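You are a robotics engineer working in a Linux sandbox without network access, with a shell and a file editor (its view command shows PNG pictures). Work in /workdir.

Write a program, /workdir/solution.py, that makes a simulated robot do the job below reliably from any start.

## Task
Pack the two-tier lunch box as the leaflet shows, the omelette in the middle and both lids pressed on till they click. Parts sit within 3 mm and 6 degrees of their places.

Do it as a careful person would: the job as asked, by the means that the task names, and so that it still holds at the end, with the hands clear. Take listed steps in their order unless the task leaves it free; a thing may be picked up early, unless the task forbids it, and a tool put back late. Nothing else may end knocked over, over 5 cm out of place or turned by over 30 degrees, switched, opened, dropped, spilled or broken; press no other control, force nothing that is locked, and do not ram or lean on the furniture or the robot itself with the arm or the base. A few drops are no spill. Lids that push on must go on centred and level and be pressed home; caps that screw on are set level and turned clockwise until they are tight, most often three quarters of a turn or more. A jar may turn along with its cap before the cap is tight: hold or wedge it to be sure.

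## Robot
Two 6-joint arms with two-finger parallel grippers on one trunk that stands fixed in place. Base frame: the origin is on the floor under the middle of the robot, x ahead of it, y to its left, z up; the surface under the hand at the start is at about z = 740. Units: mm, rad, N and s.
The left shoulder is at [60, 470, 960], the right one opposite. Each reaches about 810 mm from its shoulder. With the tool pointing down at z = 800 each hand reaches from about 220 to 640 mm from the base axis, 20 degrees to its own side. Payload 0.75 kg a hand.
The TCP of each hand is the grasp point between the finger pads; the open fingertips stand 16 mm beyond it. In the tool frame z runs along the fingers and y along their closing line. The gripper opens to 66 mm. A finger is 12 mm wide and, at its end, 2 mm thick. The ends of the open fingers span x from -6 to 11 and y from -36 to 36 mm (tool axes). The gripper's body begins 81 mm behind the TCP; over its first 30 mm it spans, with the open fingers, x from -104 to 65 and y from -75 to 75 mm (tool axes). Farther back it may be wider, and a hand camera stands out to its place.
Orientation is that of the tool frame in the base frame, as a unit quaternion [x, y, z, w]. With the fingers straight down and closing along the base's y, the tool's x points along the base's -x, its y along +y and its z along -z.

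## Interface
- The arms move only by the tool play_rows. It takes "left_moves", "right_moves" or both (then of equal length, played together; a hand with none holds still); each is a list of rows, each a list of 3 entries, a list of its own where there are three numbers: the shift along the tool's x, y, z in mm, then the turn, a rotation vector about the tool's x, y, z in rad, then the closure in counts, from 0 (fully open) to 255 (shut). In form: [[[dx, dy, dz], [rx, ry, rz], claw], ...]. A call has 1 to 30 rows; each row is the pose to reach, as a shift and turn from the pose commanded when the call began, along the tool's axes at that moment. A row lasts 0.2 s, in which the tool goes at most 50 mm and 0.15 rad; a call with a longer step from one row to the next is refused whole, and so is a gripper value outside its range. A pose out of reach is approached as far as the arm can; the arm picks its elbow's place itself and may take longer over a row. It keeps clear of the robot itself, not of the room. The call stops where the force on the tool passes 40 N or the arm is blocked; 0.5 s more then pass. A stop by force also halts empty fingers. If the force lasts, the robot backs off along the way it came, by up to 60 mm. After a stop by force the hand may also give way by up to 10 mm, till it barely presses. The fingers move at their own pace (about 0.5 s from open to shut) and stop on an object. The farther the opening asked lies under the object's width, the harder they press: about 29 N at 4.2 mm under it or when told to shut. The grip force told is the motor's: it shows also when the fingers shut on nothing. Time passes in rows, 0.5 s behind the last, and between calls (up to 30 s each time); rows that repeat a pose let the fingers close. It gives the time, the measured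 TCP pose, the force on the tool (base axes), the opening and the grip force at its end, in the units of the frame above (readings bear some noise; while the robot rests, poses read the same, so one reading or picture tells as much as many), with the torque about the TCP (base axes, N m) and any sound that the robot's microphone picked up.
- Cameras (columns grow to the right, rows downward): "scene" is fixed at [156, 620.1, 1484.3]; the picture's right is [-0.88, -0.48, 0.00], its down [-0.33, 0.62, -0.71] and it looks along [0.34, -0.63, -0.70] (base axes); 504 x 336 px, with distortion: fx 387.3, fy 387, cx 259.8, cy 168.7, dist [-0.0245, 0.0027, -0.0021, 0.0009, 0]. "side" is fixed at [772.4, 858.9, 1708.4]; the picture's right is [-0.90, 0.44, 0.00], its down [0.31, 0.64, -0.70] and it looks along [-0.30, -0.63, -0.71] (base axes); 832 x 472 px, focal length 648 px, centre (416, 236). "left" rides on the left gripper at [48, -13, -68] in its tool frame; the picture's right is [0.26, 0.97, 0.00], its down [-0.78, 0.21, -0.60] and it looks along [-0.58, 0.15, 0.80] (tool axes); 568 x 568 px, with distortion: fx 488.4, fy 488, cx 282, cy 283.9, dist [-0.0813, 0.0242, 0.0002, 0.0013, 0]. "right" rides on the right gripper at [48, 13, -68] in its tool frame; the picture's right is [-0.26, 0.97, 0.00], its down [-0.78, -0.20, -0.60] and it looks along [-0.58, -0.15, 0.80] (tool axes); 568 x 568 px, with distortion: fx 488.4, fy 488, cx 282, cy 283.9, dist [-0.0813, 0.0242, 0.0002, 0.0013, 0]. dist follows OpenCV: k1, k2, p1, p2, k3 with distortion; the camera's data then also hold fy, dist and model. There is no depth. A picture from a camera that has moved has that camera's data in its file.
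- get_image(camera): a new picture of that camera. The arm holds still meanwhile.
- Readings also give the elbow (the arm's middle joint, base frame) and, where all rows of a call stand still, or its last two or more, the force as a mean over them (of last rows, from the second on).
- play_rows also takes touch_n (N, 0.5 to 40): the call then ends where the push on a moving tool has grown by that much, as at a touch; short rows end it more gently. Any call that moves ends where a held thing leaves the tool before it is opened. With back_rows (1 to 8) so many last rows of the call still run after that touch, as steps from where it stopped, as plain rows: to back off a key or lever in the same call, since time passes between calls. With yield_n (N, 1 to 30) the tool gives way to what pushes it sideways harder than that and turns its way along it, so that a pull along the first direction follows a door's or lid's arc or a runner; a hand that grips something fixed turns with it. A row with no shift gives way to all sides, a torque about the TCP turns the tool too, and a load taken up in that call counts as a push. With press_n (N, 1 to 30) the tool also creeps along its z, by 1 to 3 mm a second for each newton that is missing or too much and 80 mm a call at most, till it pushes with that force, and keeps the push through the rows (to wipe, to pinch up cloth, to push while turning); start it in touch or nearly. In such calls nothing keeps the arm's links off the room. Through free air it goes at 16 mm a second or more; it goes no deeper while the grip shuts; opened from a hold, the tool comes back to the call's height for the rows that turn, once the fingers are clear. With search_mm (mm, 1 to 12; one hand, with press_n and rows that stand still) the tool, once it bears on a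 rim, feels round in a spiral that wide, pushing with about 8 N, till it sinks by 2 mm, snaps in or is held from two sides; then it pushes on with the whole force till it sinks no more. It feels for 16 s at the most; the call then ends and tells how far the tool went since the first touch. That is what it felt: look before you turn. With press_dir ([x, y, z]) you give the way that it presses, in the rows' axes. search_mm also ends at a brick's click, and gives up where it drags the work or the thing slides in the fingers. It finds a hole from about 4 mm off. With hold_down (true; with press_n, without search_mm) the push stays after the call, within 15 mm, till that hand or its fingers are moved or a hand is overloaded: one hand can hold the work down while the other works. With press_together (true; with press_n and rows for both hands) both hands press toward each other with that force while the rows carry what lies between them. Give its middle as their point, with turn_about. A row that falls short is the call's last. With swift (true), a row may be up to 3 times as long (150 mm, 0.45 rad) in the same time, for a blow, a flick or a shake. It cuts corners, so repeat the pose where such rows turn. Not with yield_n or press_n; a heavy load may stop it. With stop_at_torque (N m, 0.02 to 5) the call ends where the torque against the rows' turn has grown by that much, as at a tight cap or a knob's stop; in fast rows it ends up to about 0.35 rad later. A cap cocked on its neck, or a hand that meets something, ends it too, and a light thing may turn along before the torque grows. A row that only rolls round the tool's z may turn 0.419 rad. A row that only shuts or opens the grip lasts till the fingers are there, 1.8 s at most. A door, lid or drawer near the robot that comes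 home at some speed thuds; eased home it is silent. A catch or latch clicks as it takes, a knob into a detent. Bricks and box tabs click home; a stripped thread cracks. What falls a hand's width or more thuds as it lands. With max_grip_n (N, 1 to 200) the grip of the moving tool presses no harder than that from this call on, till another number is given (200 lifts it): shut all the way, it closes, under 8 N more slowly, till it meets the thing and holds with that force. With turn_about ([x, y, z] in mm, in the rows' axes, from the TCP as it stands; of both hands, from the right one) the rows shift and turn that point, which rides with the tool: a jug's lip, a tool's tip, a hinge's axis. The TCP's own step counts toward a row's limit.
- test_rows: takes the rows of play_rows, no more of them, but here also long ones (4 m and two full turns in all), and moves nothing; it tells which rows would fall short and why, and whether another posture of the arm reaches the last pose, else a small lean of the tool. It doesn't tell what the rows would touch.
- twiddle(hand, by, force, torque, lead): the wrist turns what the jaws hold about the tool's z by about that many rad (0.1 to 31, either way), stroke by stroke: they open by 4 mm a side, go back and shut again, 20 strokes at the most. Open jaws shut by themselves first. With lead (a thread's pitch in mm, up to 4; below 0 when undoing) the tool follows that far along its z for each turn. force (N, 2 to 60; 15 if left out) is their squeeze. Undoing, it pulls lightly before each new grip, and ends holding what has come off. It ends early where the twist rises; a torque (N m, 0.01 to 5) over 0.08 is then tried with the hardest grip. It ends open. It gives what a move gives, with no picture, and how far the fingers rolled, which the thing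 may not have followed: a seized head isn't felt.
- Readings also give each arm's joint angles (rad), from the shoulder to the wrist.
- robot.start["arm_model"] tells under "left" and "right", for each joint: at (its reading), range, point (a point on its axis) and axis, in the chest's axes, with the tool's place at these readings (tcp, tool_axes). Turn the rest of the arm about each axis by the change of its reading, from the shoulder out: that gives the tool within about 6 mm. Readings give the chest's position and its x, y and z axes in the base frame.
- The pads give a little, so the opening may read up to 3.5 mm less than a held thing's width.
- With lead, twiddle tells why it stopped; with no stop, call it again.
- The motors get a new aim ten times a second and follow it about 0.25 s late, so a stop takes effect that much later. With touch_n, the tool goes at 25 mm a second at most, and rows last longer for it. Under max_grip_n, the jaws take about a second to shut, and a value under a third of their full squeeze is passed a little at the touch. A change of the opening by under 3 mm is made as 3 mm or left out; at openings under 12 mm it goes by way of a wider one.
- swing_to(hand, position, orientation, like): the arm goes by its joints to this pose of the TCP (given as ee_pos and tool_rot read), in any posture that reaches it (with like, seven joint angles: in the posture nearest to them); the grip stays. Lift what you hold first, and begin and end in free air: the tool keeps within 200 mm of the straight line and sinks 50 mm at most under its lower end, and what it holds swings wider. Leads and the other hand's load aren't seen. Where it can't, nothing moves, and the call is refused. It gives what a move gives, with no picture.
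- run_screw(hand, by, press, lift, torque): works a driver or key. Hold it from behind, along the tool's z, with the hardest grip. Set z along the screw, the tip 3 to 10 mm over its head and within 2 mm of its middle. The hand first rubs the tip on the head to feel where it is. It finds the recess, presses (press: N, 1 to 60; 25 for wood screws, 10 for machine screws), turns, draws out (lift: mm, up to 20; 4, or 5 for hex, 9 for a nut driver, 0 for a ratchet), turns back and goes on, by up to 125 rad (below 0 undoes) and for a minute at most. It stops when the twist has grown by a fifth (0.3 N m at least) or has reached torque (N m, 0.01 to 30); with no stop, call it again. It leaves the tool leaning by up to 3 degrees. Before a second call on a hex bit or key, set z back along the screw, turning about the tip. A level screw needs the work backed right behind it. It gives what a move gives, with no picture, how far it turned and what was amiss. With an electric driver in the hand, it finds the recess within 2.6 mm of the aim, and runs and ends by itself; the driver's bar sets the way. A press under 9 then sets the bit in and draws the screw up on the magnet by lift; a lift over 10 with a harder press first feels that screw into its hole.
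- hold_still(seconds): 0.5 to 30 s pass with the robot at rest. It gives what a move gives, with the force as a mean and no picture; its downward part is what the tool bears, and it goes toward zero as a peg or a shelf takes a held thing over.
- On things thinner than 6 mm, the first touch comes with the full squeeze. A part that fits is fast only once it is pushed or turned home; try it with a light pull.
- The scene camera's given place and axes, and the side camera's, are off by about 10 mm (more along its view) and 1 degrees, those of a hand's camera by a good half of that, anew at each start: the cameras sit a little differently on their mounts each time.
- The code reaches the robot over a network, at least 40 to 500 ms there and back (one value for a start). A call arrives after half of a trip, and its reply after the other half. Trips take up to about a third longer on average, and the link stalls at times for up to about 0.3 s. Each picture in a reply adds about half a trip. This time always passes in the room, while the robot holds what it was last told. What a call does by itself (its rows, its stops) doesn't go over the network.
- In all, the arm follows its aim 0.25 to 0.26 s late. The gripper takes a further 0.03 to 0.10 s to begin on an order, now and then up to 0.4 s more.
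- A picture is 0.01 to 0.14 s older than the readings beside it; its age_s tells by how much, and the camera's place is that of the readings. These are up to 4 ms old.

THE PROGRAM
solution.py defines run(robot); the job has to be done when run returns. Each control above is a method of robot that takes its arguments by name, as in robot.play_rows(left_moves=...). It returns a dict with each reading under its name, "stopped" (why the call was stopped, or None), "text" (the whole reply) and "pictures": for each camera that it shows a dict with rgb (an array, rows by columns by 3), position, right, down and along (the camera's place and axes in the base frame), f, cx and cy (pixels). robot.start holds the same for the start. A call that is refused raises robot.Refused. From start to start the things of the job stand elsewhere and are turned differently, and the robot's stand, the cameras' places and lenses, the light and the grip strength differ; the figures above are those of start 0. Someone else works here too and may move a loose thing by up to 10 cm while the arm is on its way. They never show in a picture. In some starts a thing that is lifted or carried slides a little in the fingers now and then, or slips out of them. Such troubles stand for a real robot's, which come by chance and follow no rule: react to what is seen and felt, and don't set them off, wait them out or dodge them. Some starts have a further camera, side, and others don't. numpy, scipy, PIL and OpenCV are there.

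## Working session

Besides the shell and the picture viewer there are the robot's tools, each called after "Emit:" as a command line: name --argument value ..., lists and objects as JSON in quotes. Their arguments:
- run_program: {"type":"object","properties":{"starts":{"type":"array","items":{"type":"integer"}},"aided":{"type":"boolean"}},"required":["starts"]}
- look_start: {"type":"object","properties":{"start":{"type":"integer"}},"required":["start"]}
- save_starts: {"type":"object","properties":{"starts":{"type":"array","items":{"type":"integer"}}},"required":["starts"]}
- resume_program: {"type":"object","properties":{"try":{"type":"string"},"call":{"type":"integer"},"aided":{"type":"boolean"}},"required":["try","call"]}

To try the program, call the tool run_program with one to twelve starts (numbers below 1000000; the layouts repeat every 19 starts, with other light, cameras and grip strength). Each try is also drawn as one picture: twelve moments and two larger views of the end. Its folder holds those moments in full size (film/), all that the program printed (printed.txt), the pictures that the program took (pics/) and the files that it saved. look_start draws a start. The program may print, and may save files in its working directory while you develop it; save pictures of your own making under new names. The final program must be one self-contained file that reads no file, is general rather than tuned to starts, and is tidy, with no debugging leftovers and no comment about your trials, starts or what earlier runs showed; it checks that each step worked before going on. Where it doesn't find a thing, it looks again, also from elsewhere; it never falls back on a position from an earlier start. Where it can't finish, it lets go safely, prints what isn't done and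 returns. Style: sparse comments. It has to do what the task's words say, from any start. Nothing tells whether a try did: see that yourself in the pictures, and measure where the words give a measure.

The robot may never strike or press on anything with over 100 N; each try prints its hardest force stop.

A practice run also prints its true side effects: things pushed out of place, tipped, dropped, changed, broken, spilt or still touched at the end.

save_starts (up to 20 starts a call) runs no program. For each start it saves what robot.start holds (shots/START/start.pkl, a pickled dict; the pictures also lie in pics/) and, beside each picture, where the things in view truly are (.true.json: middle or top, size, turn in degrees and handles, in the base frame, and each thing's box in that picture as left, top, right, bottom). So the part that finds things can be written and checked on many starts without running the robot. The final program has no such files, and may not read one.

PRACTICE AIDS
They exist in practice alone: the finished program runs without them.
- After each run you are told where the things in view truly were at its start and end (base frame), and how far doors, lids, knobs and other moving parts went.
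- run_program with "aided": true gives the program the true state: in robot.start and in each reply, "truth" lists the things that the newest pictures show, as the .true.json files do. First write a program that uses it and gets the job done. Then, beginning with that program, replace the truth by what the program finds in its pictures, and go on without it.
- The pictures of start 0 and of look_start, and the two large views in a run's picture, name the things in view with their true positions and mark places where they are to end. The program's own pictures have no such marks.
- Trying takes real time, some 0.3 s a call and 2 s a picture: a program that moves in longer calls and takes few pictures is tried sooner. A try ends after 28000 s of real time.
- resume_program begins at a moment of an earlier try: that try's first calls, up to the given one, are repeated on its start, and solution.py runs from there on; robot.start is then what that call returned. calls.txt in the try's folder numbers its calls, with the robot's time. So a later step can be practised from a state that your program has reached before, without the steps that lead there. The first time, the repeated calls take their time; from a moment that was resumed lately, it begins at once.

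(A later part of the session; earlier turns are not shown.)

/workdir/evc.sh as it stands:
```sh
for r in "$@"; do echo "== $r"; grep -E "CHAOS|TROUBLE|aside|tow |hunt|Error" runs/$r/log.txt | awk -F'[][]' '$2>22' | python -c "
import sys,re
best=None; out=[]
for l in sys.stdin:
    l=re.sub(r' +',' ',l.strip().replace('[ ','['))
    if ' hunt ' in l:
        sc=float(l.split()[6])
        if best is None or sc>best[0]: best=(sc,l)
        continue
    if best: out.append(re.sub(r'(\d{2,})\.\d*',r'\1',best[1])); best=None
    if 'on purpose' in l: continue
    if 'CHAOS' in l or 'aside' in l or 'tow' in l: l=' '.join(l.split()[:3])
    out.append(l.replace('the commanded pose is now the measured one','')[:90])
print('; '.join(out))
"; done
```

```bash
cd /workdir; cat src/vis.py src/spot.py
```

```text
TABLE = 740.0
RED, GREEN, YELLOW = np.array([1.0, -1, 0]), np.array([-1.5, 1.5, 0]), np.array([0.6, 0.4, -1])
LIGHT, WHITE, NONE = np.ones(3) / 3, np.array([-0.6, 0, 1.4]), np.zeros(3)
MINT, PINK = np.array([-1.5, 1.1, 0.4]), np.array([0.9, -1.6, 0.7])
UP = np.array([0.0, 0, 1])


def lookup(img, uv):
    flat = uv.reshape(-1, 2).astype(np.float32)
    n = len(flat)
    grid = np.zeros((n // 1024 + 1, 1024, 2), np.float32)
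    grid.reshape(-1, 2)[:n] = flat
    out = cv2.remap(img, grid, None, cv2.INTER_LINEAR, borderMode=cv2.BORDER_REPLICATE)
    return out.reshape((-1,) + img.shape[2:])[:n].reshape(uv.shape[:-1] + img.shape[2:])


def ring(length, width, radius, step=2.5):
    """Points and outward normals round a rounded rectangle."""
    P, N = [], []
    half = np.array([length, width]) / 2 - radius
    for k, s in enumerate([(1, 1), (-1, 1), (-1, -1), (1, -1)]):
        n = max(2, int(round(radius * np.pi / 2 / step)))
        for a in (k + (np.arange(n) + 0.5) / n) * np.pi / 2:
            N.append([np.cos(a), np.sin(a)])
            P.append(half * s + radius * np.array(N[-1]))
        a, span = (k + 1) * np.pi / 2, 2 * half[k % 2]
        n = max(1, int(round(span / (step * (1.5 if span > 100 else 1)))))
        for t in (np.arange(n) + 0.5) / n:
            N.append([np.cos(a), np.sin(a)])
            P.append(half * s + radius * np.array(N[-1]) + t * span * np.array([-np.sin(a), np.cos(a)]))
    return np.pad(P, ((0, 0), (0, 1))), np.pad(N, ((0, 0), (0, 1)))


def prism(length, width, radius, z0, z1, centre=(0, 0, 0)):
    """Half spaces (n, d) of a rounded box."""
    a = np.arange(16) * np.pi / 8
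    N = np.stack([np.cos(a), np.sin(a), 0 * a], 1)
    d = np.abs(N[:, :2]) @ (np.array([length, width]) / 2 - radius) + radius + N @ centre
    return np.vstack([np.c_[N, d], [[0, 0, 1, z1], [0, 0, -1, -z0]]])


def blocked(solid, eye, P, margin):
    """Whether the sight lines from eye to P pass through a convex solid."""
    room = solid[:, 3] + margin - solid[:, :3] @ eye
    rate = (P - eye) @ solid[:, :3].T
    t = room / np.where(np.abs(rate) < 1e-9, 1e-9, rate)
    return np.where(rate < 0, t, 0).max(1) < np.minimum(np.where(rate >= 0, t, 1).min(1), 1)


class Shape:
    """Edge samples: place, tangent, the two faces' normals, and the colour step at an outline and at a crease."""

    def __init__(self):
        self.E, self.solids, self.hollow = np.zeros((0, 6, 3)), [], None

    def moved(self, T):
        """The shape at T, lit from above."""
        s = Shape()
        P, (tangent, n1, n2) = apply(T, self.E[:, 0]), self.E[:, 1:4].swapaxes(0, 1) @ T[:3, :3].T
        s.add(P, tangent, n1, n2, self.E[:, 4], LIGHT * np.round((n1 - n2)[:, 2:] * 0.8).clip(-1, 1))
        s.solids = [solid * [1, 1, 1, -1] @ inv(T) * [1, 1, 1, -1] for solid in self.solids]
        return s

    def add(self, P, tangent, n1, n2, outline, crease):
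        self.E = np.concatenate([self.E, np.stack(np.broadcast_arrays(P, tangent, n1, n2, outline, crease), 1)])

    def line(self, a, b, n1, n2, outline, crease, step=1.5):
        a, b, n1, n2 = np.array([a, b, n1, n2], float)
        n = max(1, int(np.linalg.norm(b - a) / step))
        self.add(a + (np.arange(n)[:, None] + 0.5) / n * (b - a), unit(b - a), unit(n1), unit(n2), outline, crease)

    def loft(self, dims, profile, last, wall=0):
        """Rings of (inset, height, outline, crease), from the foot up; the wall rises from the ring with that number."""
        P, N = ring(*dims)
        runs = np.diff([p[:2] for p in profile], axis=0)
        faces = [(0, -1)] + list(unit(runs[:, ::-1])) + [last]
        for k, (inset, z, outline, crease) in enumerate(profile):
            n1, n2 = (f[0] * N + f[1] * UP for f in sorted(faces[k:k + 2], key=lambda f: -f[1]))
            self.add(P - inset * N + z * UP, np.cross(UP, N), n1, n2, outline, crease)
        (inset, z0, outline, _), z1 = profile[wall], profile[wall + 1][1]
        half = np.array([dims[0] / 2 - dims[2], dims[1] / 2 - dims[2], 0])
        for a in (np.arange(48) + 0.5) * np.pi / 24:
            n, face = rz(a)[:, 0], [faces[wall + 1][0], 0, faces[wall + 1][1]]
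            corner = np.sign(n) * half + dims[2] * n
            self.line(corner - inset * n + (z0 + 1) * UP, corner + (z1 - 1) * UP, rz(a - np.pi / 48) @ face,
                      rz(a + np.pi / 48) @ face, outline, NONE, 2.5)
        self.solids.append(prism(dims[0] - 2 * inset, dims[1] - 2 * inset, dims[2] - inset, z0, z1))
        return self

    def hides(self, eye, P, margin):
        hidden = np.zeros(len(P), bool)
        for solid in self.solids:
            hidden |= blocked(solid, eye, P, margin)
        if self.hollow is not None and eye[2] > self.hollow[-2, 3]:
            top, walls = self.hollow[-2, 3], self.hollow[:-2]
            mouth = P + (eye - P) * ((top - P[:, 2]) / np.maximum(eye[2] - P[:, 2], 1e-6))[:, None]
            inside = [(Q @ walls[:, :3].T < walls[:, 3] - gap).all(1) for Q, gap in ((P, -1), (mouth, 0.5))]
            hidden &= ~(inside[0] & inside[1] & (P[:, 2] > -self.hollow[-1, 3])) & (P[:, 2] < top + 0.6)
        return hidden


class Shot:
    def __init__(self, pic):
        self.rgb = cv2.GaussianBlur(np.asarray(pic["rgb"], np.float32), (0, 0), 0.7)
        u, _, vt = np.linalg.svd(np.array([pic["right"], pic["down"], pic["along"]], float).T)
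        self.given = pose(pic["position"], u @ vt)
        self.f = np.array([pic["f"], pic.get("fy") or pic["f"]])
        self.c = np.array([pic["cx"], pic["cy"]], float)
        self.dist = np.zeros(5)
        if pic.get("dist") is not None:
            self.dist[:len(pic["dist"])] = pic["dist"][:5]
        self.free = np.zeros(self.rgb.shape[:2], np.float32)
        self.free[3:-3, 3:-3] = 1
        self.slope = None

    def project(self, X):
        z = np.maximum(X[..., 2], 1.0)
        x, y = np.clip(X[..., 0] / z, -1.5, 1.5), np.clip(X[..., 1] / z, -1.5, 1.5)
        k1, k2, p1, p2, k3 = self.dist
        r2 = x * x + y * y
        k = 1 + r2 * (k1 + r2 * (k2 + r2 * k3))
        return np.stack([x * k + 2 * p1 * x * y + p2 * (r2 + 2 * x * x),
                         y * k + 2 * p2 * x * y + p1 * (r2 + 2 * y * y)], -1) * self.f + self.c

    def sees(self, uv):
        return lookup(self.free, uv) > 0.99


Edges = namedtuple("Edges", "uv normal colour rows")
Match = namedtuple("Match", "score count shift pose info pull", defaults=(0.0, 0, np.zeros(6), None, None, None))


def trace(shot, T, shape, others=()):
    """The visible edge samples of a shape at T in the camera's frame, with their pixel motion per twist of the shape."""
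    eye = inv(T)[:3, 3]
    E = shape.E
    ray = unit(E[:, 0] - eye)
    f1, f2 = -(ray * E[:, 2]).sum(1), -(ray * E[:, 3]).sum(1)
    outline = (f1 > 0) != (f2 > 0)
    colour = np.where(outline[:, None], E[:, 4], E[:, 5])
    X = apply(T, E[:, 0])
    uv = shot.project(X)
    i = np.flatnonzero((outline | (np.minimum(f1, f2) > 0.08)) & colour.any(1) & (X[:, 2] > 15) & shot.sees(uv)
                       & (np.abs((ray * E[:, 1]).sum(1)) < 0.97))
    i = i[~shape.hides(eye, E[i, 0], -0.5)]
    for back, other in others:
        i = i[~other.hides(back[:3, 3], apply(back, X[i]), 0.8)]
    E, X, uv = E[i], X[i], uv[i]
    m = unit(np.cross(ray[i], E[:, 1]))
    m *= np.sign((m * np.where(outline[i, None], E[:, 3] + E[:, 2], E[:, 3] - E[:, 2])).sum(1))[:, None]
    normal = unit(shot.project(X + E[:, 1] @ T[:3, :3].T * 0.1) - uv + 1e-12)[:, ::-1] * [1, -1]
    gain = ((shot.project(X + m @ T[:3, :3].T * 0.1) - uv) * normal).sum(1)[:, None] * 10
    g = m * np.abs(gain)
    return Edges(uv, normal * np.sign(gain), colour[i], np.c_[g, np.cross(E[:, 0], g)])


def strength(drop):
    drop = np.maximum(drop, 0) ** 2
    return drop / (drop + 0.035 ** 2)


def steps(shot, edges, reach, count=3):
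    """Offsets and strengths of the clearest colour steps along each normal."""
    uv, normal, colour, _ = edges
    d = np.arange(-reach - 1.5, reach + 2, 1.0)
    at = uv[:, None] + d[:, None] * normal[:, None]
    side = normal[:, None, ::-1] * [1.2, -1.2]
    rgb = (lookup(shot.rgb, at) + lookup(shot.rgb, at + side) + lookup(shot.rgb, at - side)) / 3
    level = (np.log(rgb + 10) * colour[:, None]).sum(2)
    drop = level[:, :-1] - level[:, 1:]
    a, b, c = drop[:, :-2], drop[:, 1:-1], drop[:, 2:]
    power = np.where((b >= a) & (b > c), b, 0) * shot.sees((at[:, 1:-2] + at[:, 2:-1]) / 2)
    k = np.argsort(-power, 1)[:, :count]
    rows = np.arange(len(uv))[:, None]
    # The step is placed on plain pixel values, where blur doesn't pull it to the dark side.
    axis = rgb[rows, np.minimum(k + 4, len(d) - 1)] - rgb[rows, np.maximum(k - 1, 0)]
    slope = (np.diff(rgb, axis=1)[rows[..., None], np.clip(k[..., None] + np.arange(-1, 4), 0, len(d) - 2)]
             * axis[:, :, None]).sum(3)
    j = 1 + slope[..., 1:4].argmax(2)[..., None]
    a, b, c = (np.take_along_axis(slope, j + o, 2)[..., 0] for o in (-1, 0, 1))
    shift = np.clip((a - c) / np.minimum(2 * (a - 2 * b + c), -1e-6), -0.6, 0.6)
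    return k - reach + j[..., 0] - 2 + shift, strength(power[rows, k])


def fit(shot, T, cov, shape, others, shift, widths=(5, 3, 1.8, 1.1, 0.8)):
    """Pulls a shape from T and a first twist onto the picture's edges, with a narrowing window."""
    info = np.linalg.inv(cov)
    for width in widths:
        at = T @ twist(shift)
        edges = trace(shot, at, shape, others)
        if len(edges.uv) < 8:
            return Match()
        D, S = steps(shot, edges, int(2.5 * width + 1.5))
        J, step = edges.rows @ np.kron(np.diag([1, 0]), rotmat(-shift[3:])) + edges.rows * [0, 0, 0, 1, 1, 1], np.zeros(6)
        for _ in range(6):
            like = S * np.exp(-0.5 * ((D - (J @ step)[:, None]) / width) ** 2)
            w = like / (like.sum(1, keepdims=True) + 0.15) / (6 * width ** 2)
            H = (J * w.sum(1)[:, None]).T @ J + info
            step = np.linalg.solve(H, J.T @ (w * D).sum(1) - info @ shift)
        shift = shift + step
    support = (S * np.exp(-0.5 * ((D - (J @ step)[:, None]) / 1.2) ** 2)).max(1)
    return Match(support.mean(), len(support), shift, T @ twist(shift), H - info, info @ shift)


def sweep(shot, edges, shifts):
    """Scores picture shifts of a shape's edges."""
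    if shot.slope is None:
        level = cv2.GaussianBlur(np.log(shot.rgb + 10), (0, 0), 2.0)
        shot.slope = np.concatenate([cv2.Sobel(level, -1, 1, 0), cv2.Sobel(level, -1, 0, 1)], 2) * shot.free[..., None] / -6
    k = np.linspace(0, len(edges.uv) - 1, min(120, len(edges.uv))).astype(int)
    at = np.rint(edges.uv[k, None] + shifts).astype(int)
    slope = shot.slope[at[..., 1].clip(0, shot.rgb.shape[0] - 1), at[..., 0].clip(0, shot.rgb.shape[1] - 1)]
    across, along = ((slope @ (n[:, :, None] * edges.colour[k, None]).reshape(-1, 6, 1).astype(np.float32))[..., 0]
                     for n in (edges.normal[k], edges.normal[k, ::-1] * [1, -1]))
    return strength(across - np.abs(along)).mean(0)


def search(shot, T, cov, shape, others=(), keep=4):
    """The best fit within the spread cov about T: picture shifts and the two next largest motions are tried out."""
    edges, info, root = trace(shot, T, shape, others), np.linalg.inv(cov), np.linalg.cholesky(cov)
    n = len(edges.uv)
    if n < 12:
        return Match()
    motion = edges.rows @ root
    slide = np.linalg.solve(edges.normal.T @ edges.normal + 0.02 * n * np.eye(2), edges.normal.T @ motion)
    _, size, modes = np.linalg.svd((motion - edges.normal @ slide) / np.sqrt(n), full_matrices=False)
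    counts = np.minimum(size[:2] * 2.5 / 3, [6, 2]).astype(int)
    grids = [np.arange(-c, c + 1) * 2.5 / (c + 0.5) for c in counts]
    reach = int(min(np.linalg.norm(slide, 2), 40))
    shifts = 3.0 * np.stack(np.mgrid[-reach:reach + 1, -reach:reach + 1], -1).reshape(-1, 2)
    cost = (shifts @ np.linalg.inv(slide @ slide.T + 4 * np.eye(2)) * shifts).sum(1)
    shifts, cost, trials = shifts[cost < 12], cost[cost < 12], []
    for a, b in itertools.product(*grids):
        z = a * modes[0] + b * modes[1]
        guess = root @ (z - np.linalg.pinv(slide) @ slide @ z) if reach else root @ z
        edges = trace(shot, T @ twist(guess), shape, others)
        if len(edges.uv) < 12:
            continue
        scores, J = sweep(shot, edges, shifts) - 0.002 * (cost + a * a + b * b), edges.rows
        for _ in range(2):
            k = scores.argmax()
            trials.append((scores[k], guess + np.linalg.solve(J.T @ J / 50 + info, J.T @ (edges.normal @ shifts[k]) / 50)))
            scores = np.where(np.linalg.norm(shifts - shifts[k], axis=1) > 8, scores, -1)
    starts = [np.zeros(6)] + [guess for score, guess in sorted(trials, key=lambda t: -t[0])[:keep] if score > 0 and reach > 1]
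    merit = lambda m: m.score * m.count / (m.count + 20) - 0.003 * (m.shift @ info @ m.shift)
    best = max((fit(shot, T, cov, shape, others, guess) for guess in starts), key=merit)
    # A rim's two edges are easily mixed up, so neighbouring fits get their chance.
    _, size, modes = np.linalg.svd(motion / np.sqrt(n), full_matrices=False)
    for k, sign in itertools.product(np.flatnonzero(size > 0.8)[:4], (1, -1)):
        if 0.3 < best.score < 0.78:
            nudge = root @ modes[k] * sign * min(4 / size[k], 3)
            best = max(best, fit(shot, T, cov, shape, others, best.shift + nudge, (2.5, 1.5, 1.1, 0.8)), key=merit)
    return best


PALETTE = {"wood": (0, 0, 0), "red": (-0.05, -0.65, -0.53), "green": (-0.4, -0.03, -0.48), "yellow": (0.1, 0.0, -0.65),
           "white": (0.15, 0.25, 0.38), "black": (-0.9, -0.8, -0.62), "brown": (-0.15, -0.38, -0.55), "blue": (-0.9, -0.5, 0)}
LOOKS = {"rice": ("red", "white"), "inner": ("white", "white"), "upper": ("black", "black"), "lid": ("red", "red"),
         "rack": ("white", "brown"), "bean": ("green", "green"), "omelette": ("yellow", "yellow"), "tomato": ("red", "red"),
         "divider": ("white", "white")}
WALLS = {"bean": {"green": (-0.81, -0.24, -0.45)}, "omelette": {}, "tomato": {"red": (0.1, -0.18, 0.08)}}
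CELL = 3.0
FIELD = np.stack(np.meshgrid(np.arange(170, 790, CELL), np.arange(-540, 540, CELL), [TABLE], indexing="ij"), -1)[:, :, 0]


def distance(P, T, size):
    """From points to a thing that stands at T; all below its top counts as the thing."""
    Q, radius = apply(inv(T), P), min(size[0] / 2, 8 if size[0] < 100 else 12)
    d = np.abs(Q[..., :2]) - size[:2] / 2 + radius
    side, top = np.linalg.norm(np.maximum(d, 0), axis=-1) + np.minimum(d.max(-1), 0) - radius, Q[..., 2] - size[2]
    return np.where((side > 0) & (top > 0), np.hypot(side, top), np.maximum(side, top))


def tints(shot, camera, height):
    """Which cells of a level plane a picture shows, and their colours relative to the table's."""
    X = apply(inv(camera), FIELD + (height - TABLE) * UP)
    uv = shot.project(X)
    seen, level = shot.sees(uv) & (X[..., 2] > 20), np.log(lookup(shot.rgb, uv) + 10)
    table = seen & (np.abs(FIELD[..., :2] - [480, 50]) < [180, 310]).all(2)
    return (seen, level - np.median(level[table], 0)) if table.sum() > 300 else (seen & False, level)


def colours(shot, camera, height, palette):
    """Maps from above of how well each cell matches each colour."""
    seen, tint = tints(shot, camera, height)
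    d = tint[seen][:, None] - list(palette.values())
    cost = d.var(2) / 0.05 ** 2 + (d.mean(2) / 0.3) ** 2
    like = np.exp(-0.5 * (cost - cost.min(1, keepdims=True)))
    maps = np.zeros(seen.shape + (len(palette),), np.float32)
    maps[seen] = like / like.sum(1, keepdims=True)
    return dict(zip(palette, maps.transpose(2, 0, 1)))


class Table:
    """Gathers where pictures show bare table, to tell its near and its right edge."""

    def __init__(self):
        self.bare, self.seen = np.zeros((2,) + FIELD.shape[:2])

    def add(self, shot, camera):
        seen, tint = tints(shot, camera, TABLE)
        self.bare += seen * np.exp(-0.5 * (tint.var(2) / 0.03 ** 2 + (tint.mean(2) / 0.3) ** 2))
        self.seen += seen

    def edges(self):
        xs, ys, share = FIELD[:, 0, 0], FIELD[0, :, 1], self.bare / np.maximum(self.seen, 1)
        first = lambda profile: np.append(np.convolve(profile > 0.6, np.ones(6), "valid") == 6, True).argmax()
        near = xs[first(np.percentile(share[:, np.abs(ys) < 220], 60, axis=1))]
        return near, ys[first(np.percentile(share[(xs >= near) & (xs < near + 270)], 70, axis=0))]


def spot(shot, camera, body, foot, allowed):
    """Likely poses of a thing that stands at the height foot, by its colours, with their scores."""
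    palette = {**PALETTE, **WALLS[body.kind]} if body.tips else PALETTE
    maps = colours(shot, camera, foot + body.size[2] * (0.4 if body.kind == "rack" else 0.8), palette)
    wall, filling = (maps[c] for c in LOOKS[body.kind])
    own = np.maximum(wall, filling)
    if (filling * allowed).sum() * CELL ** 2 < 0.25 * body.size[0] * body.size[1]:
        return []
    layers = (filling, own, (sum(maps.values()) - own + maps["wood"]) / 2)
    n = int(body.size[0] / 2 / CELL) + 10
    window = np.dstack([*np.mgrid[-n:n + 1, -n:n + 1] * CELL, np.full((2 * n + 1,) * 2, -100)])
    yaws, scores = np.radians(np.arange(0, 90 if body.size[0] < 100 else 180, 6)), []
    for yaw in yaws:
        d = distance(window, pose(R=rz(yaw)), body.size)
        zones = (d < -9, np.abs(d + 4) < 5, np.abs(d - 11) < 5)
        scores.append(sum(cv2.filter2D(layer, -1, np.float32(zone / zone.sum() / 3), borderType=cv2.BORDER_CONSTANT)
                          for layer, zone in zip(layers, zones)))
    best, turn, found = np.max(scores, 0) * allowed, np.argmax(scores, 0), []
    while best.max() > 0.66 and len(found) < 3:
        k = np.unravel_index(best.argmax(), best.shape)
        found.append((best[k], pose([*FIELD[k][:2], foot], rz(yaws[turn[k]]))))
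        best[np.linalg.norm(FIELD - FIELD[k], axis=2) < body.size[0] / 2 + 15] = 0
    return found


def filled(shot, T, others):
    """For the mouth and the five other faces of a cup at T in the camera's frame: whether food shows there, or None."""
    grid, found = np.dstack([*np.mgrid[-13:13:12j, -13:13:12j], np.full((12, 12), 21)]).reshape(-1, 3), []
    for R in [np.eye(3), ry(np.pi)] + [rz(k * np.pi / 2) @ ry(np.pi / 2) for k in range(4)]:
        X = apply(T, grid @ R.T + 21 * UP)
        uv = shot.project(X)
        clear = shot.sees(uv) & (X[:, 2] > 15) & (unit(X) @ T[:3, :3] @ R[:, 2] < -0.25)
        for back, other in others:
            clear &= ~other.hides(back[:3, 3], apply(back, X), 3)
        if clear.mean() > 0.6:
            level = np.log(lookup(shot.rgb, uv[clear]) + 10).mean(1)
            grain = level - grid[clear] @ np.linalg.lstsq(grid[clear], level, rcond=None)[0]
        found.append(bool(np.median(np.abs(grain)) > 0.05) if clear.mean() > 0.6 else None)
    return found
```

```bash
cd /workdir; cat src/belief.py src/dbg.py src/chaos.py; cat ev.sh calls.py zoom.py
```

```text
FINE, ROUGH = (np.diag(s ** 2) for s in (spread(0.08, 0.08, 0.1, 0.08, 0.05, 0.05), spread(0.5, 0.5, 0.5, 1.5, 1.5, 0.5)))
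ARM_ERRORS = np.r_[np.radians([1, 1, 1, 2.5, 2.5, 2.5]), spread(5, 5, 2, 0.6, 0.6, 0.1), spread(1, 1, 1.2, 0.4, 0.4, 0.4)]
ARM_PLAY = spread(0.35, 0.35, 0.4, 0.1, 0.1, 0.08)


def planar(mm, degrees):
    return spread(mm, mm, 0.03, 0.02, 0.02, degrees)


class Belief:
    """A Kalman filter over the arms' hidden errors and the things' poses."""

    def __init__(self):
        self.x, self.P = np.zeros(0), np.zeros((0, 0))

    def grow(self, sigma):
        n = len(sigma)
        self.x, self.P = np.pad(self.x, (0, n)), np.pad(self.P, (0, n))
        index = np.arange(len(self.x) - n, len(self.x))
        self.loosen(index, sigma)
        return index

    def loosen(self, index, sigma, keep=1.0):
        self.x[index] *= keep
        self.P[index] *= keep
        self.P[:, index] *= keep
        self.P[index, index] += np.square(sigma)

    def predict(self, arm, body, x):
        """A thing's pose in a hand camera's frame, and its change with the state."""
        T, D = inv(arm.camera(x)) @ body.at(x), np.zeros((6, len(x)))
        for k in set(arm.chain()) ^ set(body.chain()):
            near = x + 1e-5 * (np.arange(len(x)) == k)
            D[:, k] = untwist(inv(T) @ inv(arm.camera(near)) @ body.at(near)) * 1e5
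        return T, D

    def update(self, arm, body, match, noise, gate=25.0):
        """Takes in a match, unless it is too great a surprise."""
        x, ray = self.x, np.r_[inv(match.pose)[:3, 3] * 0.35 / body.size.max() * (3 if noise is ROUGH else 1) * match.pose[2, 3] / 400, 0, 0, 0]
        for _ in range(4):
            T, D = self.predict(arm, body, x)
            off = untwist(inv(T) @ match.pose)
            miss = off - D @ (self.x - x)
            cov = D @ self.P @ D.T + noise + np.outer(ray, ray)
            post = np.linalg.inv(np.linalg.inv(cov) + match.info)
            step = post @ (match.pull + match.info @ miss)
            gain = self.P @ D.T @ np.linalg.inv(cov)
            x = self.x + gain @ step
            if (np.abs(off) < spread(1, 1, 1, 1, 1, 1)).all():
                break
        log('    chi', body.name, '%.1f' % (step @ np.linalg.solve(cov, step) + (miss - step) @ match.info @ (miss - step)), (miss * [1, 1, 1, 57.3, 57.3, 57.3]).round(1))  #D
        if step @ np.linalg.solve(cov, step) + (miss - step) @ match.info @ (miss - step) > gate:
            return False
        self.x, self.P = x, self.P - gain @ (cov - post) @ gain.T
        self.P = (self.P + self.P.T) / 2
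        return True


def corners(body, heights=(0,)):
    return np.array(list(itertools.product((-0.5, 0.5), (-0.5, 0.5), heights))) * body.size


def bottom(body, T):
    return apply(T, corners(body, (0, 1)))[:, 2].min()


def misfit(body, goal, T=None):
    """How far the corners of a thing's foot are from where they would be at goal."""
    return apply(inv(goal) @ (body.at() if T is None else T), corners(body)) - corners(body)


class Body:
    """A thing whose pose is told from its parent: the room (None), another thing or the hand that holds it."""

    def __init__(self, belief, name):
        self.belief, self.name, self.kind = belief, name, name.rstrip("12")
        self.index, self.doubts, self.home = belief.grow(np.ones(6)), 0, None
        self.lay(pose([0, 0, TABLE]), 1, 1)
        self.forget()

    def forget(self):
        self.merit = 0.0
        self.tip(0)

    def tip(self, tips):
        """The frame of a toppled thing has z up and x toward its former top."""
        self.tips, self.shape = tips, TOPPLED[self.kind, tips] if tips else SHAPES[self.kind]
        self.size = np.roll(SIZE[self.kind], tips % 2).astype(float)

    def put(self, parent, base, sigma, slack=None, pivot=np.eye(4)):
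        """Slack is how far it may move unseen; without slack it only moves with its parent."""
        self.parent, self.base, self.slack, self.pivot = parent, base, slack, pivot
        self.belief.loosen(self.index, sigma, 0.0)

    def lay(self, T, mm, degrees):
        self.put(None, pose([*T[:2, 3], TABLE], rz(heading(T))), planar(mm, degrees), planar(2, 2))

    def local(self, x=None):
        return self.base @ self.pivot @ twist((self.belief.x if x is None else x)[self.index]) @ inv(self.pivot)

    def at(self, x=None):
        return self.local(x) if self.parent is None else self.parent.at(x) @ self.local(x)

    def chain(self):
        return list(self.index) + (self.parent.chain() if self.parent else [])

    def mover(self):
        return self.parent.mover() if self.slack is None else self

    def known(self):
        return self.mover().merit > 0

    def perched(self):
        return self.parent is None and apply(self.at(), corners(self))[:, 2].max() > TABLE + 7

    def askew(self):
        return self.tips > 0 or self.perched()


import pickle, traceback
TNAMES={'rice tier':'rice','upper tier':'upper','inner lid':'inner','lunch box lid':'lid','bean cup':'bean','omelette cup':'omelette','tomato cup':'tomato','divider':'divider','divider rack':'rack'}
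np.set_printoptions(precision=1,suppress=True,linewidth=200)
LOGF=open('log.txt','w'); CALLS=[]; VIEWS=[]; TAP=[]
def log(*a):
    if a[0].strip()!='chi' or float(a[2])>25: print(f'[{len(CALLS)}]',*a,file=LOGF,flush=True)
def fmt(T): return untwist(T)*[1,1,1,57.3,57.3,57.3]
def state(a,tag,T=None):
    log('  ',tag,'z %.1f'%a.tip()[2],'err',None if T is None else np.r_[a.tip()-apply(T,TIP),57.3*rotvec(a.at()[:3,:3]@T[:3,:3].T)],'F',a.force,'open',a.opening)
class Tap:
    def __init__(s,robot): s.robot=robot; s.start=robot.start; s.Refused=robot.Refused; TAP.append(s)
    def __getattr__(s,name):
        def call(**kw):
            r=getattr(s.robot,name)(**kw); s.last=r
            CALLS.append((name,kw,{k:v if k!='pictures' else {c:{**p,'rgb':cv2.imencode('.png',p['rgb'])[1]} for c,p in v.items()} for k,v in r.items()}))
            extra=[l for l in r['text'].split('\n') if not l.startswith(('left','right','chest','clock','truth'))]
            if name!='get_image' and (extra or r['stopped']): log('   >>',r['stopped'],extra)
            return r
        return call
def overlay(w,arm,shot,tag):
    im=(255*(shot.rgb[...,::-1]/255)**.7).astype(np.uint8).copy(); sc=w.scene()
    for b in sc:
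        e=trace(shot,inv(arm.camera())@b.at(),b.shape,w.blockers(arm,b,sc))
        if not len(e.uv): continue
        d,s=steps(shot,e,3); s=(s*np.exp(-.5*(d/1.2)**2)).max(1)
        for u,s in zip(e.uv,s): cv2.circle(im,tuple((u*16).round().astype(int)),12,(255,255,0) if s>.4 else (255,0,255),-1,cv2.LINE_AA,4)
    cv2.putText(im,f'{len(CALLS)} {arm.side} {tag}',(4,560),0,.55,(0,255,255),1,cv2.LINE_AA)
    cv2.imwrite(f'ov_{len(CALLS):04d}.jpg',im)
def debug_look(w,arm,shot,scores,wanted):
    txt=' '.join(f"{b.name}{'*'*(b in wanted)}:{'-' if s is None else '%.2f'%s}" for b,s in scores.items() if s is not None or b in wanted)
    tr=''
    for t in TAP[0].last.get('truth') or []:
        for b in wanted:
            if TNAMES.get(t['name'])==b.kind:
                c=apply(b.at(),b.size*[0,0,.5])
                if b.kind!='divider' or np.linalg.norm(c-t['centre'])<25: tr+=f" | {b.name} true {t['centre']} {t['yaw']} tilt {t.get('tilt')} d {c-t['centre']}"
    log('look',arm.side,txt,tr); overlay(w,arm,shot,txt[:50])
    VIEWS.append((len(CALLS),arm.side,arm.camera(),arm.mount,arm.opening,{b.name:T for b,T in w.scene().items()},arm.mate.at(),arm.mate.opening))
_run=run
def run(robot):
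    try: _run(Tap(robot))
    except Exception: log(traceback.format_exc()); print(traceback.format_exc()[-200:])
    pickle.dump((robot.start,CALLS,VIEWS),open('calls.pkl','wb'))


CH=SimpleNamespace(rng=None,done={},p=0.7,kinds=('inner','upper','lid')+CUPS,total=0,most=5)
_travel,_send=Arm.travel,Arm.send
def travel(s,T,floor):
    if CH.rng is None: CH.rng=np.random.default_rng(int(abs(s.robot.start['left_ee_pos'][0])*10+abs(s.robot.start['right_ee_pos'][1])*1000))
    s.drop=None
    if s.held and s.held.kind in CH.kinds and s.held.name not in CH.done and CH.total<CH.most and T[2,3]>800:
        CH.done[s.held.name]=1
        if CH.rng.random()<(0.9 if s.held.kind in CUPS else 0.6): s.drop=CH.rng.uniform(.45,1); CH.total+=1
    _travel(s,T,floor)
def send(s,targets,claws=None,**o):
    if getattr(s,'drop',None) and np.linalg.norm((targets[-1]-targets[0])[:2,3])>40:
        k=max(int(len(targets)*s.drop)-2,1); s.drop=None; t=targets[:k+2]
        _send(s,t+[t[-1]]*3,[s.claw]*k+[0.0]*(len(t)+3-k)); s.line(raised(s.at(),30)); s.grip(0)
        log('CHAOS',s.held.name,fmt(s.held.at()))
        raise Trouble('dropped on purpose')
    _send(s,targets,claws,**o)
Arm.travel,Arm.send=travel,send
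# ev.sh run : events
grep -E "fetch|aside|tow |TROUBLE|heard|>> |new |gaps end|Error" runs/$1/log.txt | awk -F'[][]' '$2>18' | sed -E 's/TROUBLE the (left|right) arm was stopped.*/TROUBLE stop/; s/; the commanded.*measured one//; s/ [0-9]+\.[0-9]{5,}.*//; s/gaps end ([0-9]).*/try\1/; s/ +/ /g' | cut -c1-110 | tr '\n' ';'; echo
import sys,pickle,numpy as np
start,calls,views=pickle.load(open(f'runs/{sys.argv[1]}/calls.pkl','rb'))
names=sys.argv[4:] 
for i in range(int(sys.argv[2]),min(int(sys.argv[3]),len(calls))+1):
    n,kw,r=calls[i-1]
    if n=='get_image': print(i,'img',kw['camera'],[(t['name'][:5],t['centre'],t['foot_top_z'],t.get('tilt')) for t in r.get('truth',[]) if any(k in t['name'] for k in names)]); continue
    h='left' if 'left_moves' in kw else 'right'; rows=kw[h+'_moves']
    print(i,h[0],len(rows),'claw %.0f'%rows[-1][2],'t',r['clock'],'z',r[h+'_ee_pos'][2],'F',r[h+'_contact_force'],'w',r[h+'_grip_width'],[l for l in r['text'].split('\n') if not l.startswith(('left','right','chest','clock','truth'))])
exec(open('replay.py').read())
run=sys.argv[1]; start,calls,views=load(run); ims=[]; name=sys.argv[2]; scale=float(sys.argv[3]); half=int(sys.argv[4])
for n in map(int,sys.argv[5:]):
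    _,side,cam,mount,op,P,mate,mop=next(v for v in views if v[0]==n)
    shot=Shot(decode(calls[n-1][2])['pictures'][side]); hide_fingers(shot,mount,op)
    sh=lambda k:SHAPES[k.rstrip('12')]
    items=[(inv(cam)@T,sh(k),[(inv(T2)@cam,sh(k2)) for k2,T2 in P.items() if k2!=k]+[(inv(mate)@cam,hand_shape(mop))]) for k,T in P.items()]
    im=draw(shot,items,scale); c=shot.project(apply(inv(cam)@P[name],np.array([0,0,SIZE[name.rstrip('12')][2]*.7])))*scale
    im=cv2.getRectSubPix(im,(2*half,2*half),tuple(map(float,c))); cv2.putText(im,str(n),(5,20),0,.7,(0,255,255),2); ims.append(im)
mont(ims,'v/a.png',min(len(ims),3 if half<300 else 2))
```

```bash
cd /workdir; ls runs | tail -12; sh evc.sh 016_start2; grep -E "heard|press|placed" runs/016_start2/log.txt | cut -c1-200; ls runs/016_start2 | grep -v ov_
```

```text
015_start2
015_start3
015_start4
015_start5
016_start2
016_start3
016_start4
016_start5
016_start6
016_start7
016_start8
016_start9
== 016_start2
[87] CHAOS inner; [92] aside inner; [170] CHAOS upper; [303] aside bean; [385] CHAOS omelette; [390] aside omelette; [515] TROUBLE the right arm: stopped in row 4 (right hand): the held thing left the tool; 
[145]    >> None ['heard: snap']
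[149]    placed inner [True, True] [ 0.5 -0.4  1.5 -0.4  0.1 -0.1]
[151]    placed inner [True, True] [ 0.3 -0.3  1.3 -0.3  0.1 -0.1]
[223]    placed upper [True, True] [0.5 0.5 1.  0.  0.2 0.2]
[265]    placed divider1 [True, True] [-0.4 -0.4  0.8  0.2 -0.1  0.2]
[303]    placed divider2 [True, True] [ 0.8 -1.   0.1 -1.1 -0.3 -0.2]
[366]    placed bean [True, True] [-1.4 -0.6  0.3 -0.1 -0.1  0.2]
[383]    >> None ['heard: thud']
[459]    placed omelette [True, True] [-1.   1.   0.3  0.2  0.3  0.3]
[500]    placed tomato [True, True] [ 1.5 -0.9  0.6  0.2 -0.2 -0.1]
[582]    >> None ['heard: snap']
[586]    placed lid [True, True] [ 1.1 -0.5  1.8  0.2 -0.  -0. ]
[588]    placed lid [True, True] [ 0.6 -0.5  1.6  0.3  0.  -0. ]
calls.pkl
calls.txt
film
film.png
log.txt
pics
printed.txt
solution.py
```

```bash
cd /workdir; awk -F'[][]' '$2>=128 && $2<=152' runs/016_start2/log.txt | cut -c1-220; python calls.py 016_start2 136 152 inner; awk -F'[][]' '$2>=572 && $2<=590' runs/016_start2/log.txt | cut -c1-220
```

```text
[129] look right inner*:0.85  | inner true [550.0, -136.0, 772.0] -45.0 tilt 0 d [ 1.1 -1.9  0.1]
[129]    in hand [   3.8   -0.1   20.7   -0.1 -180.     0.1] [0.8 0.1 4.7]
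[134] look right inner*:0.86  | inner true [382.0, -9.0, 815.0] -91.0 tilt 0 d [ 0.3 -2.2 -0.1]
[134]    in hand [   3.8   -0.1   20.7   -0.1 -179.9    0.1] [0.8 0.1 4.7]
[135] look left rice*:0.62 inner*:0.66 divider2:0.73 rack:0.83 divider1:0.89  | rice true [381.0, -7.0, 761.0] 89.0 tilt 0 d [ 0.6 -2.2 -0. ] | inner true [382.0, -9.0, 815.0] -91.0 tilt 0 d [ 0.5 -1.9  0. ]
[135]    gaps [[-1.8, -0.5, 30.6], [-1.6, -0.5, 30.4], [-1.8, -1.3, 29.6], [-1.6, -1.3, 29.4]]
[137] look right inner*:0.87  | inner true [381.0, -10.0, 796.0] -91.0 tilt 1 d [ 0.6 -2.1  0.3]
[137]    in hand [   3.6   -0.1   20.7   -0.1 -179.9   -0. ] [0.6 0.1 4.7]
[138] look left rice*:0.62 inner*:0.81 divider2:0.73 rack:0.81 divider1:0.88  | rice true [381.0, -7.0, 761.0] 89.0 tilt 0 d [ 0.7 -2.2 -0. ] | inner true [381.0, -10.0, 796.0] -91.0 tilt 1 d [ 0.2 -2.   0.1]
[138]    gaps [[-3.0, 0.7, 11.9], [-2.8, 0.7, 11.8], [-3.0, 0.1, 10.4], [-2.8, 0.1, 10.4]]
[139]     settle 1 [[0.4, -0.2, 0.4], [0.4, -0.1, 0.3], [0.6, -0.2, -0.1], [0.6, -0.1, -0.1]]
[140]    lower 1 [[0.6, -0.6, 3.7], [0.4, -0.6, 3.5], [0.6, -0.3, 4.0], [0.4, -0.3, 3.7]] z 784.5 err [ 0.4  0.5  3.7  0.1 -0.3  0.1] F [0.  1.1 2.7] open 57.2
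[141]    lower -4 [[1.1, -0.7, 0.9], [1.0, -0.7, 0.6], [1.1, -0.3, 1.6], [1.0, -0.3, 1.4]] z 781.9 err [ 0.5  1.   1.1  0.3 -0.3  0.1] F [0.3 1.  7.8] open 57.2
[142]    eased z 782.4 err [-0.3 -0.   1.6  0.  -0.2 -0. ] F [-1.  -1.1 -0.1] open 57.2
[143] look right inner*:0.87  | inner true [381.0, -8.0, 786.0] -91.0 tilt 0 d [ 0.4 -1.3  0.7]
[143]    in hand [   3.7   -0.1   20.7   -0.1 -179.7   -0. ] [0.6 0.1 4.7]
[144] look left rice*:0.80 inner*:0.86 divider2:0.73 rack:0.80 divider1:0.89  | rice true [381.0, -7.0, 761.0] 89.0 tilt 0 d [ 0.5 -2.7 -0. ] | inner true [381.0, -8.0, 787.0] -91.0 tilt 0 d [ 0.3 -1.4 -0.2]
[144]    gaps end 0 [[0.3, 0.3, 2.1], [0.4, 0.3, 1.9], [0.3, 0.0, 1.6], [0.4, 0.0, 1.5]]
[145]    >> None ['heard: snap']
[148] look left inner*:0.92 rice*:0.78 tomato:0.50 bean:0.76 divider2:0.74 rack:0.82 divider1:0.88  | rice true [381.0, -7.0, 761.0] 89.0 tilt 0 d [ 0.5 -2.7  0. ] | inner true [382.0, -7.0, 786.0] -91.0 tilt 0 d [-0.3 -
[149] look right inner*:0.96 rice*:- divider2:0.85 divider1:0.75  | rice true [381.0, -7.0, 761.0] 89.0 tilt 0 d [ 0.6 -2.9 -0. ] | inner true [382.0, -7.0, 786.0] -91.0 tilt 0 d [-0.1 -2.3  0.5]
[149]    placed inner [True, True] [ 0.5 -0.4  1.5 -0.4  0.1 -0.1]
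[150] look left inner*:0.91 rice*:0.77 tomato:0.52 bean:0.77 divider2:0.75 rack:0.81 divider1:0.89  | rice true [381.0, -7.0, 761.0] 89.0 tilt 0 d [ 0.6 -2.8  0. ] | inner true [382.0, -7.0, 786.0] -91.0 tilt 0 d [-0.  -
[151] look right inner*:0.96 rice*:- divider2:0.85 divider1:0.73  | rice true [381.0, -7.0, 761.0] 89.0 tilt 0 d [ 0.6 -2.8  0. ] | inner true [382.0, -7.0, 786.0] -91.0 tilt 0 d [-0.1 -2.5  0.3]
[151]    placed inner [True, True] [ 0.3 -0.3  1.3 -0.3  0.1 -0.1]
[151] site (np.float64(335.0), np.float64(-333.0)) False []
[151] fetch upper left 17.555203772396737 [  3.   0.  30.   0. 180.   0.]
136 r 5 claw 255 t 301.2 z 809.5 F [-0.3, -0.1, 1.2] w 57.2 []
137 img right [('inner', [381.0, -10.0, 796.0], [786.0, 806.0], 1)]
138 img left [('inner', [381.0, -10.0, 796.0], [786.0, 806.0], 1)]
139 r 3 claw 255 t 304.4 z 808.0 F [-4.9, -6.8, 0.1] w 57.2 []
140 r 7 claw 255 t 306.5 z 802.1 F [0.0, 1.1, 2.7] w 57.2 []
141 r 6 claw 255 t 308.5 z 799.5 F [0.3, 1.0, 7.8] w 57.2 []
142 r 7 claw 255 t 310.7 z 800.0 F [-1.0, -1.1, -0.1] w 57.2 []
143 img right [('inner', [381.0, -8.0, 786.0], [777.0, 796.0], 0)]
144 img left [('inner', [381.0, -8.0, 787.0], [777.0, 796.0], 0)]
145 r 2 claw 0 t 313.4 z 798.5 F [-0.3, 0.0, -0.7] w 66.0 ['heard: snap']
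146 r 18 claw 0 t 317.8 z 823.9 F [1.2, 2.2, -3.0] w 66.0 []
147 r 5 claw 0 t 319.6 z 883.3 F [0.0, 0.2, -2.6] w 66.0 []
148 img left [('inner', [382.0, -7.0, 786.0], [777.0, 795.0], 0)]
149 img right [('inner', [382.0, -7.0, 786.0], [777.0, 795.0], 0)]
150 img left [('inner', [382.0, -7.0, 786.0], [777.0, 795.0], 0)]
151 img right [('inner', [382.0, -7.0, 786.0], [777.0, 795.0], 0)]
152 r 16 claw 0 t 327.6 z 992.4 F [2.6, 2.9, 1.2] w 66.0 []
[572]     settle 1 [[0.8, -0.1, 0.2]]
[574] look right lid*:0.80  | lid true [383.0, -9.0, 841.0] 89.0 tilt 0 d [-0.  -1.9  0.7]
[574]    in hand [   2.4   -0.    21.7   -0.3 -179.7   -0.2] [-0.6  0.   5.7]
[575] look left rice*:0.78 lid*:0.66 rack:0.80  | rice true [383.0, -8.0, 761.0] 89.0 tilt 0 d [ 0.5 -2.3 -0. ] | lid true [383.0, -10.0, 840.0] 89.0 tilt 0 d [-0.1 -0.6  1.4]
[575]    gaps [[-0.1, 1.0, 15.5], [0.0, 1.0, 15.4], [-0.1, 0.6, 16.0], [0.0, 0.6, 15.9]]
[576]     settle 1 [[-0.2, 0.3, 0.3], [-0.2, 0.4, 0.4], [0.1, 0.3, 0.4], [0.1, 0.4, 0.4]]
[577]    lower 2 [[0.9, -0.2, 1.4], [0.8, -0.2, 1.4], [0.9, -0.0, 2.2], [0.8, -0.0, 2.1]] z 819.2 err [ 0.1  0.8  1.8  0.3 -0.   0. ] F [0.9 1.1 2.2] open 57.5
[578]    lower -4 [[1.3, -0.4, 0.7], [1.3, -0.4, 0.6], [1.3, -0.3, 2.0], [1.3, -0.3, 1.8]] z 818.7 err [ 0.3  1.2  1.3  0.4 -0.2  0.1] F [-4.5 -5.4  6. ] open 57.5
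[579]    eased z 818.9 err [ 0.9  1.8  1.5  0.4 -0.2  0.1] F [3.5 6.2 3.8] open 57.5
[580] look right lid*:0.80  | lid true [385.0, -7.0, 827.0] 89.0 tilt 0 d [-0.4 -1.8  0.2]
[580]    in hand [   2.3   -0.    21.7   -0.3 -179.3   -0.2] [-0.7  0.   5.7]
[581] look left rice*:0.78 lid*:0.70 rack:0.78  | rice true [384.0, -8.0, 761.0] 89.0 tilt 0 d [-0.2 -2.1 -0. ] | lid true [385.0, -7.0, 827.0] 89.0 tilt 0 d [-0.4 -2.   0.4]
[581]    gaps end 2 [[1.4, -0.6, 1.4], [1.3, -0.6, 1.2], [1.4, -0.5, 2.1], [1.3, -0.5, 2.0]]
[582]    >> None ['heard: snap']
[585] look left lid*:0.75 rice*:0.79 rack:0.78  | rice true [384.0, -8.0, 761.0] 89.0 tilt 0 d [-0.5 -2.2 -0. ] | lid true [385.0, -7.0, 828.0] 89.0 tilt 0 d [-0.8 -2.4 -0.4]
[586] look right lid*:0.75 rice*:-  | rice true [384.0, -8.0, 761.0] 89.0 tilt 0 d [-0.4 -2.2 -0. ] | lid true [385.0, -7.0, 828.0] 89.0 tilt 0 d [-0.5 -2.4 -0.4]
[586]    placed lid [True, True] [ 1.1 -0.5  1.8  0.2 -0.  -0. ]
[587] look left lid*:0.75 rice*:0.78 rack:0.78  | rice true [384.0, -8.0, 761.0] 89.0 tilt 0 d [-0.4 -2.1 -0. ] | lid true [385.0, -7.0, 828.0] 89.0 tilt 0 d [-0.4 -3.2 -1.2]
[588] look right lid*:0.75 rice*:-  | rice true [384.0, -8.0, 761.0] 89.0 tilt 0 d [-0.4 -2.  -0. ] | lid true [385.0, -7.0, 828.0] 89.0 tilt 0 d [-0.5 -2.6 -0.7]
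[588]    placed lid [True, True] [ 0.6 -0.5  1.6  0.3  0.  -0. ]
```

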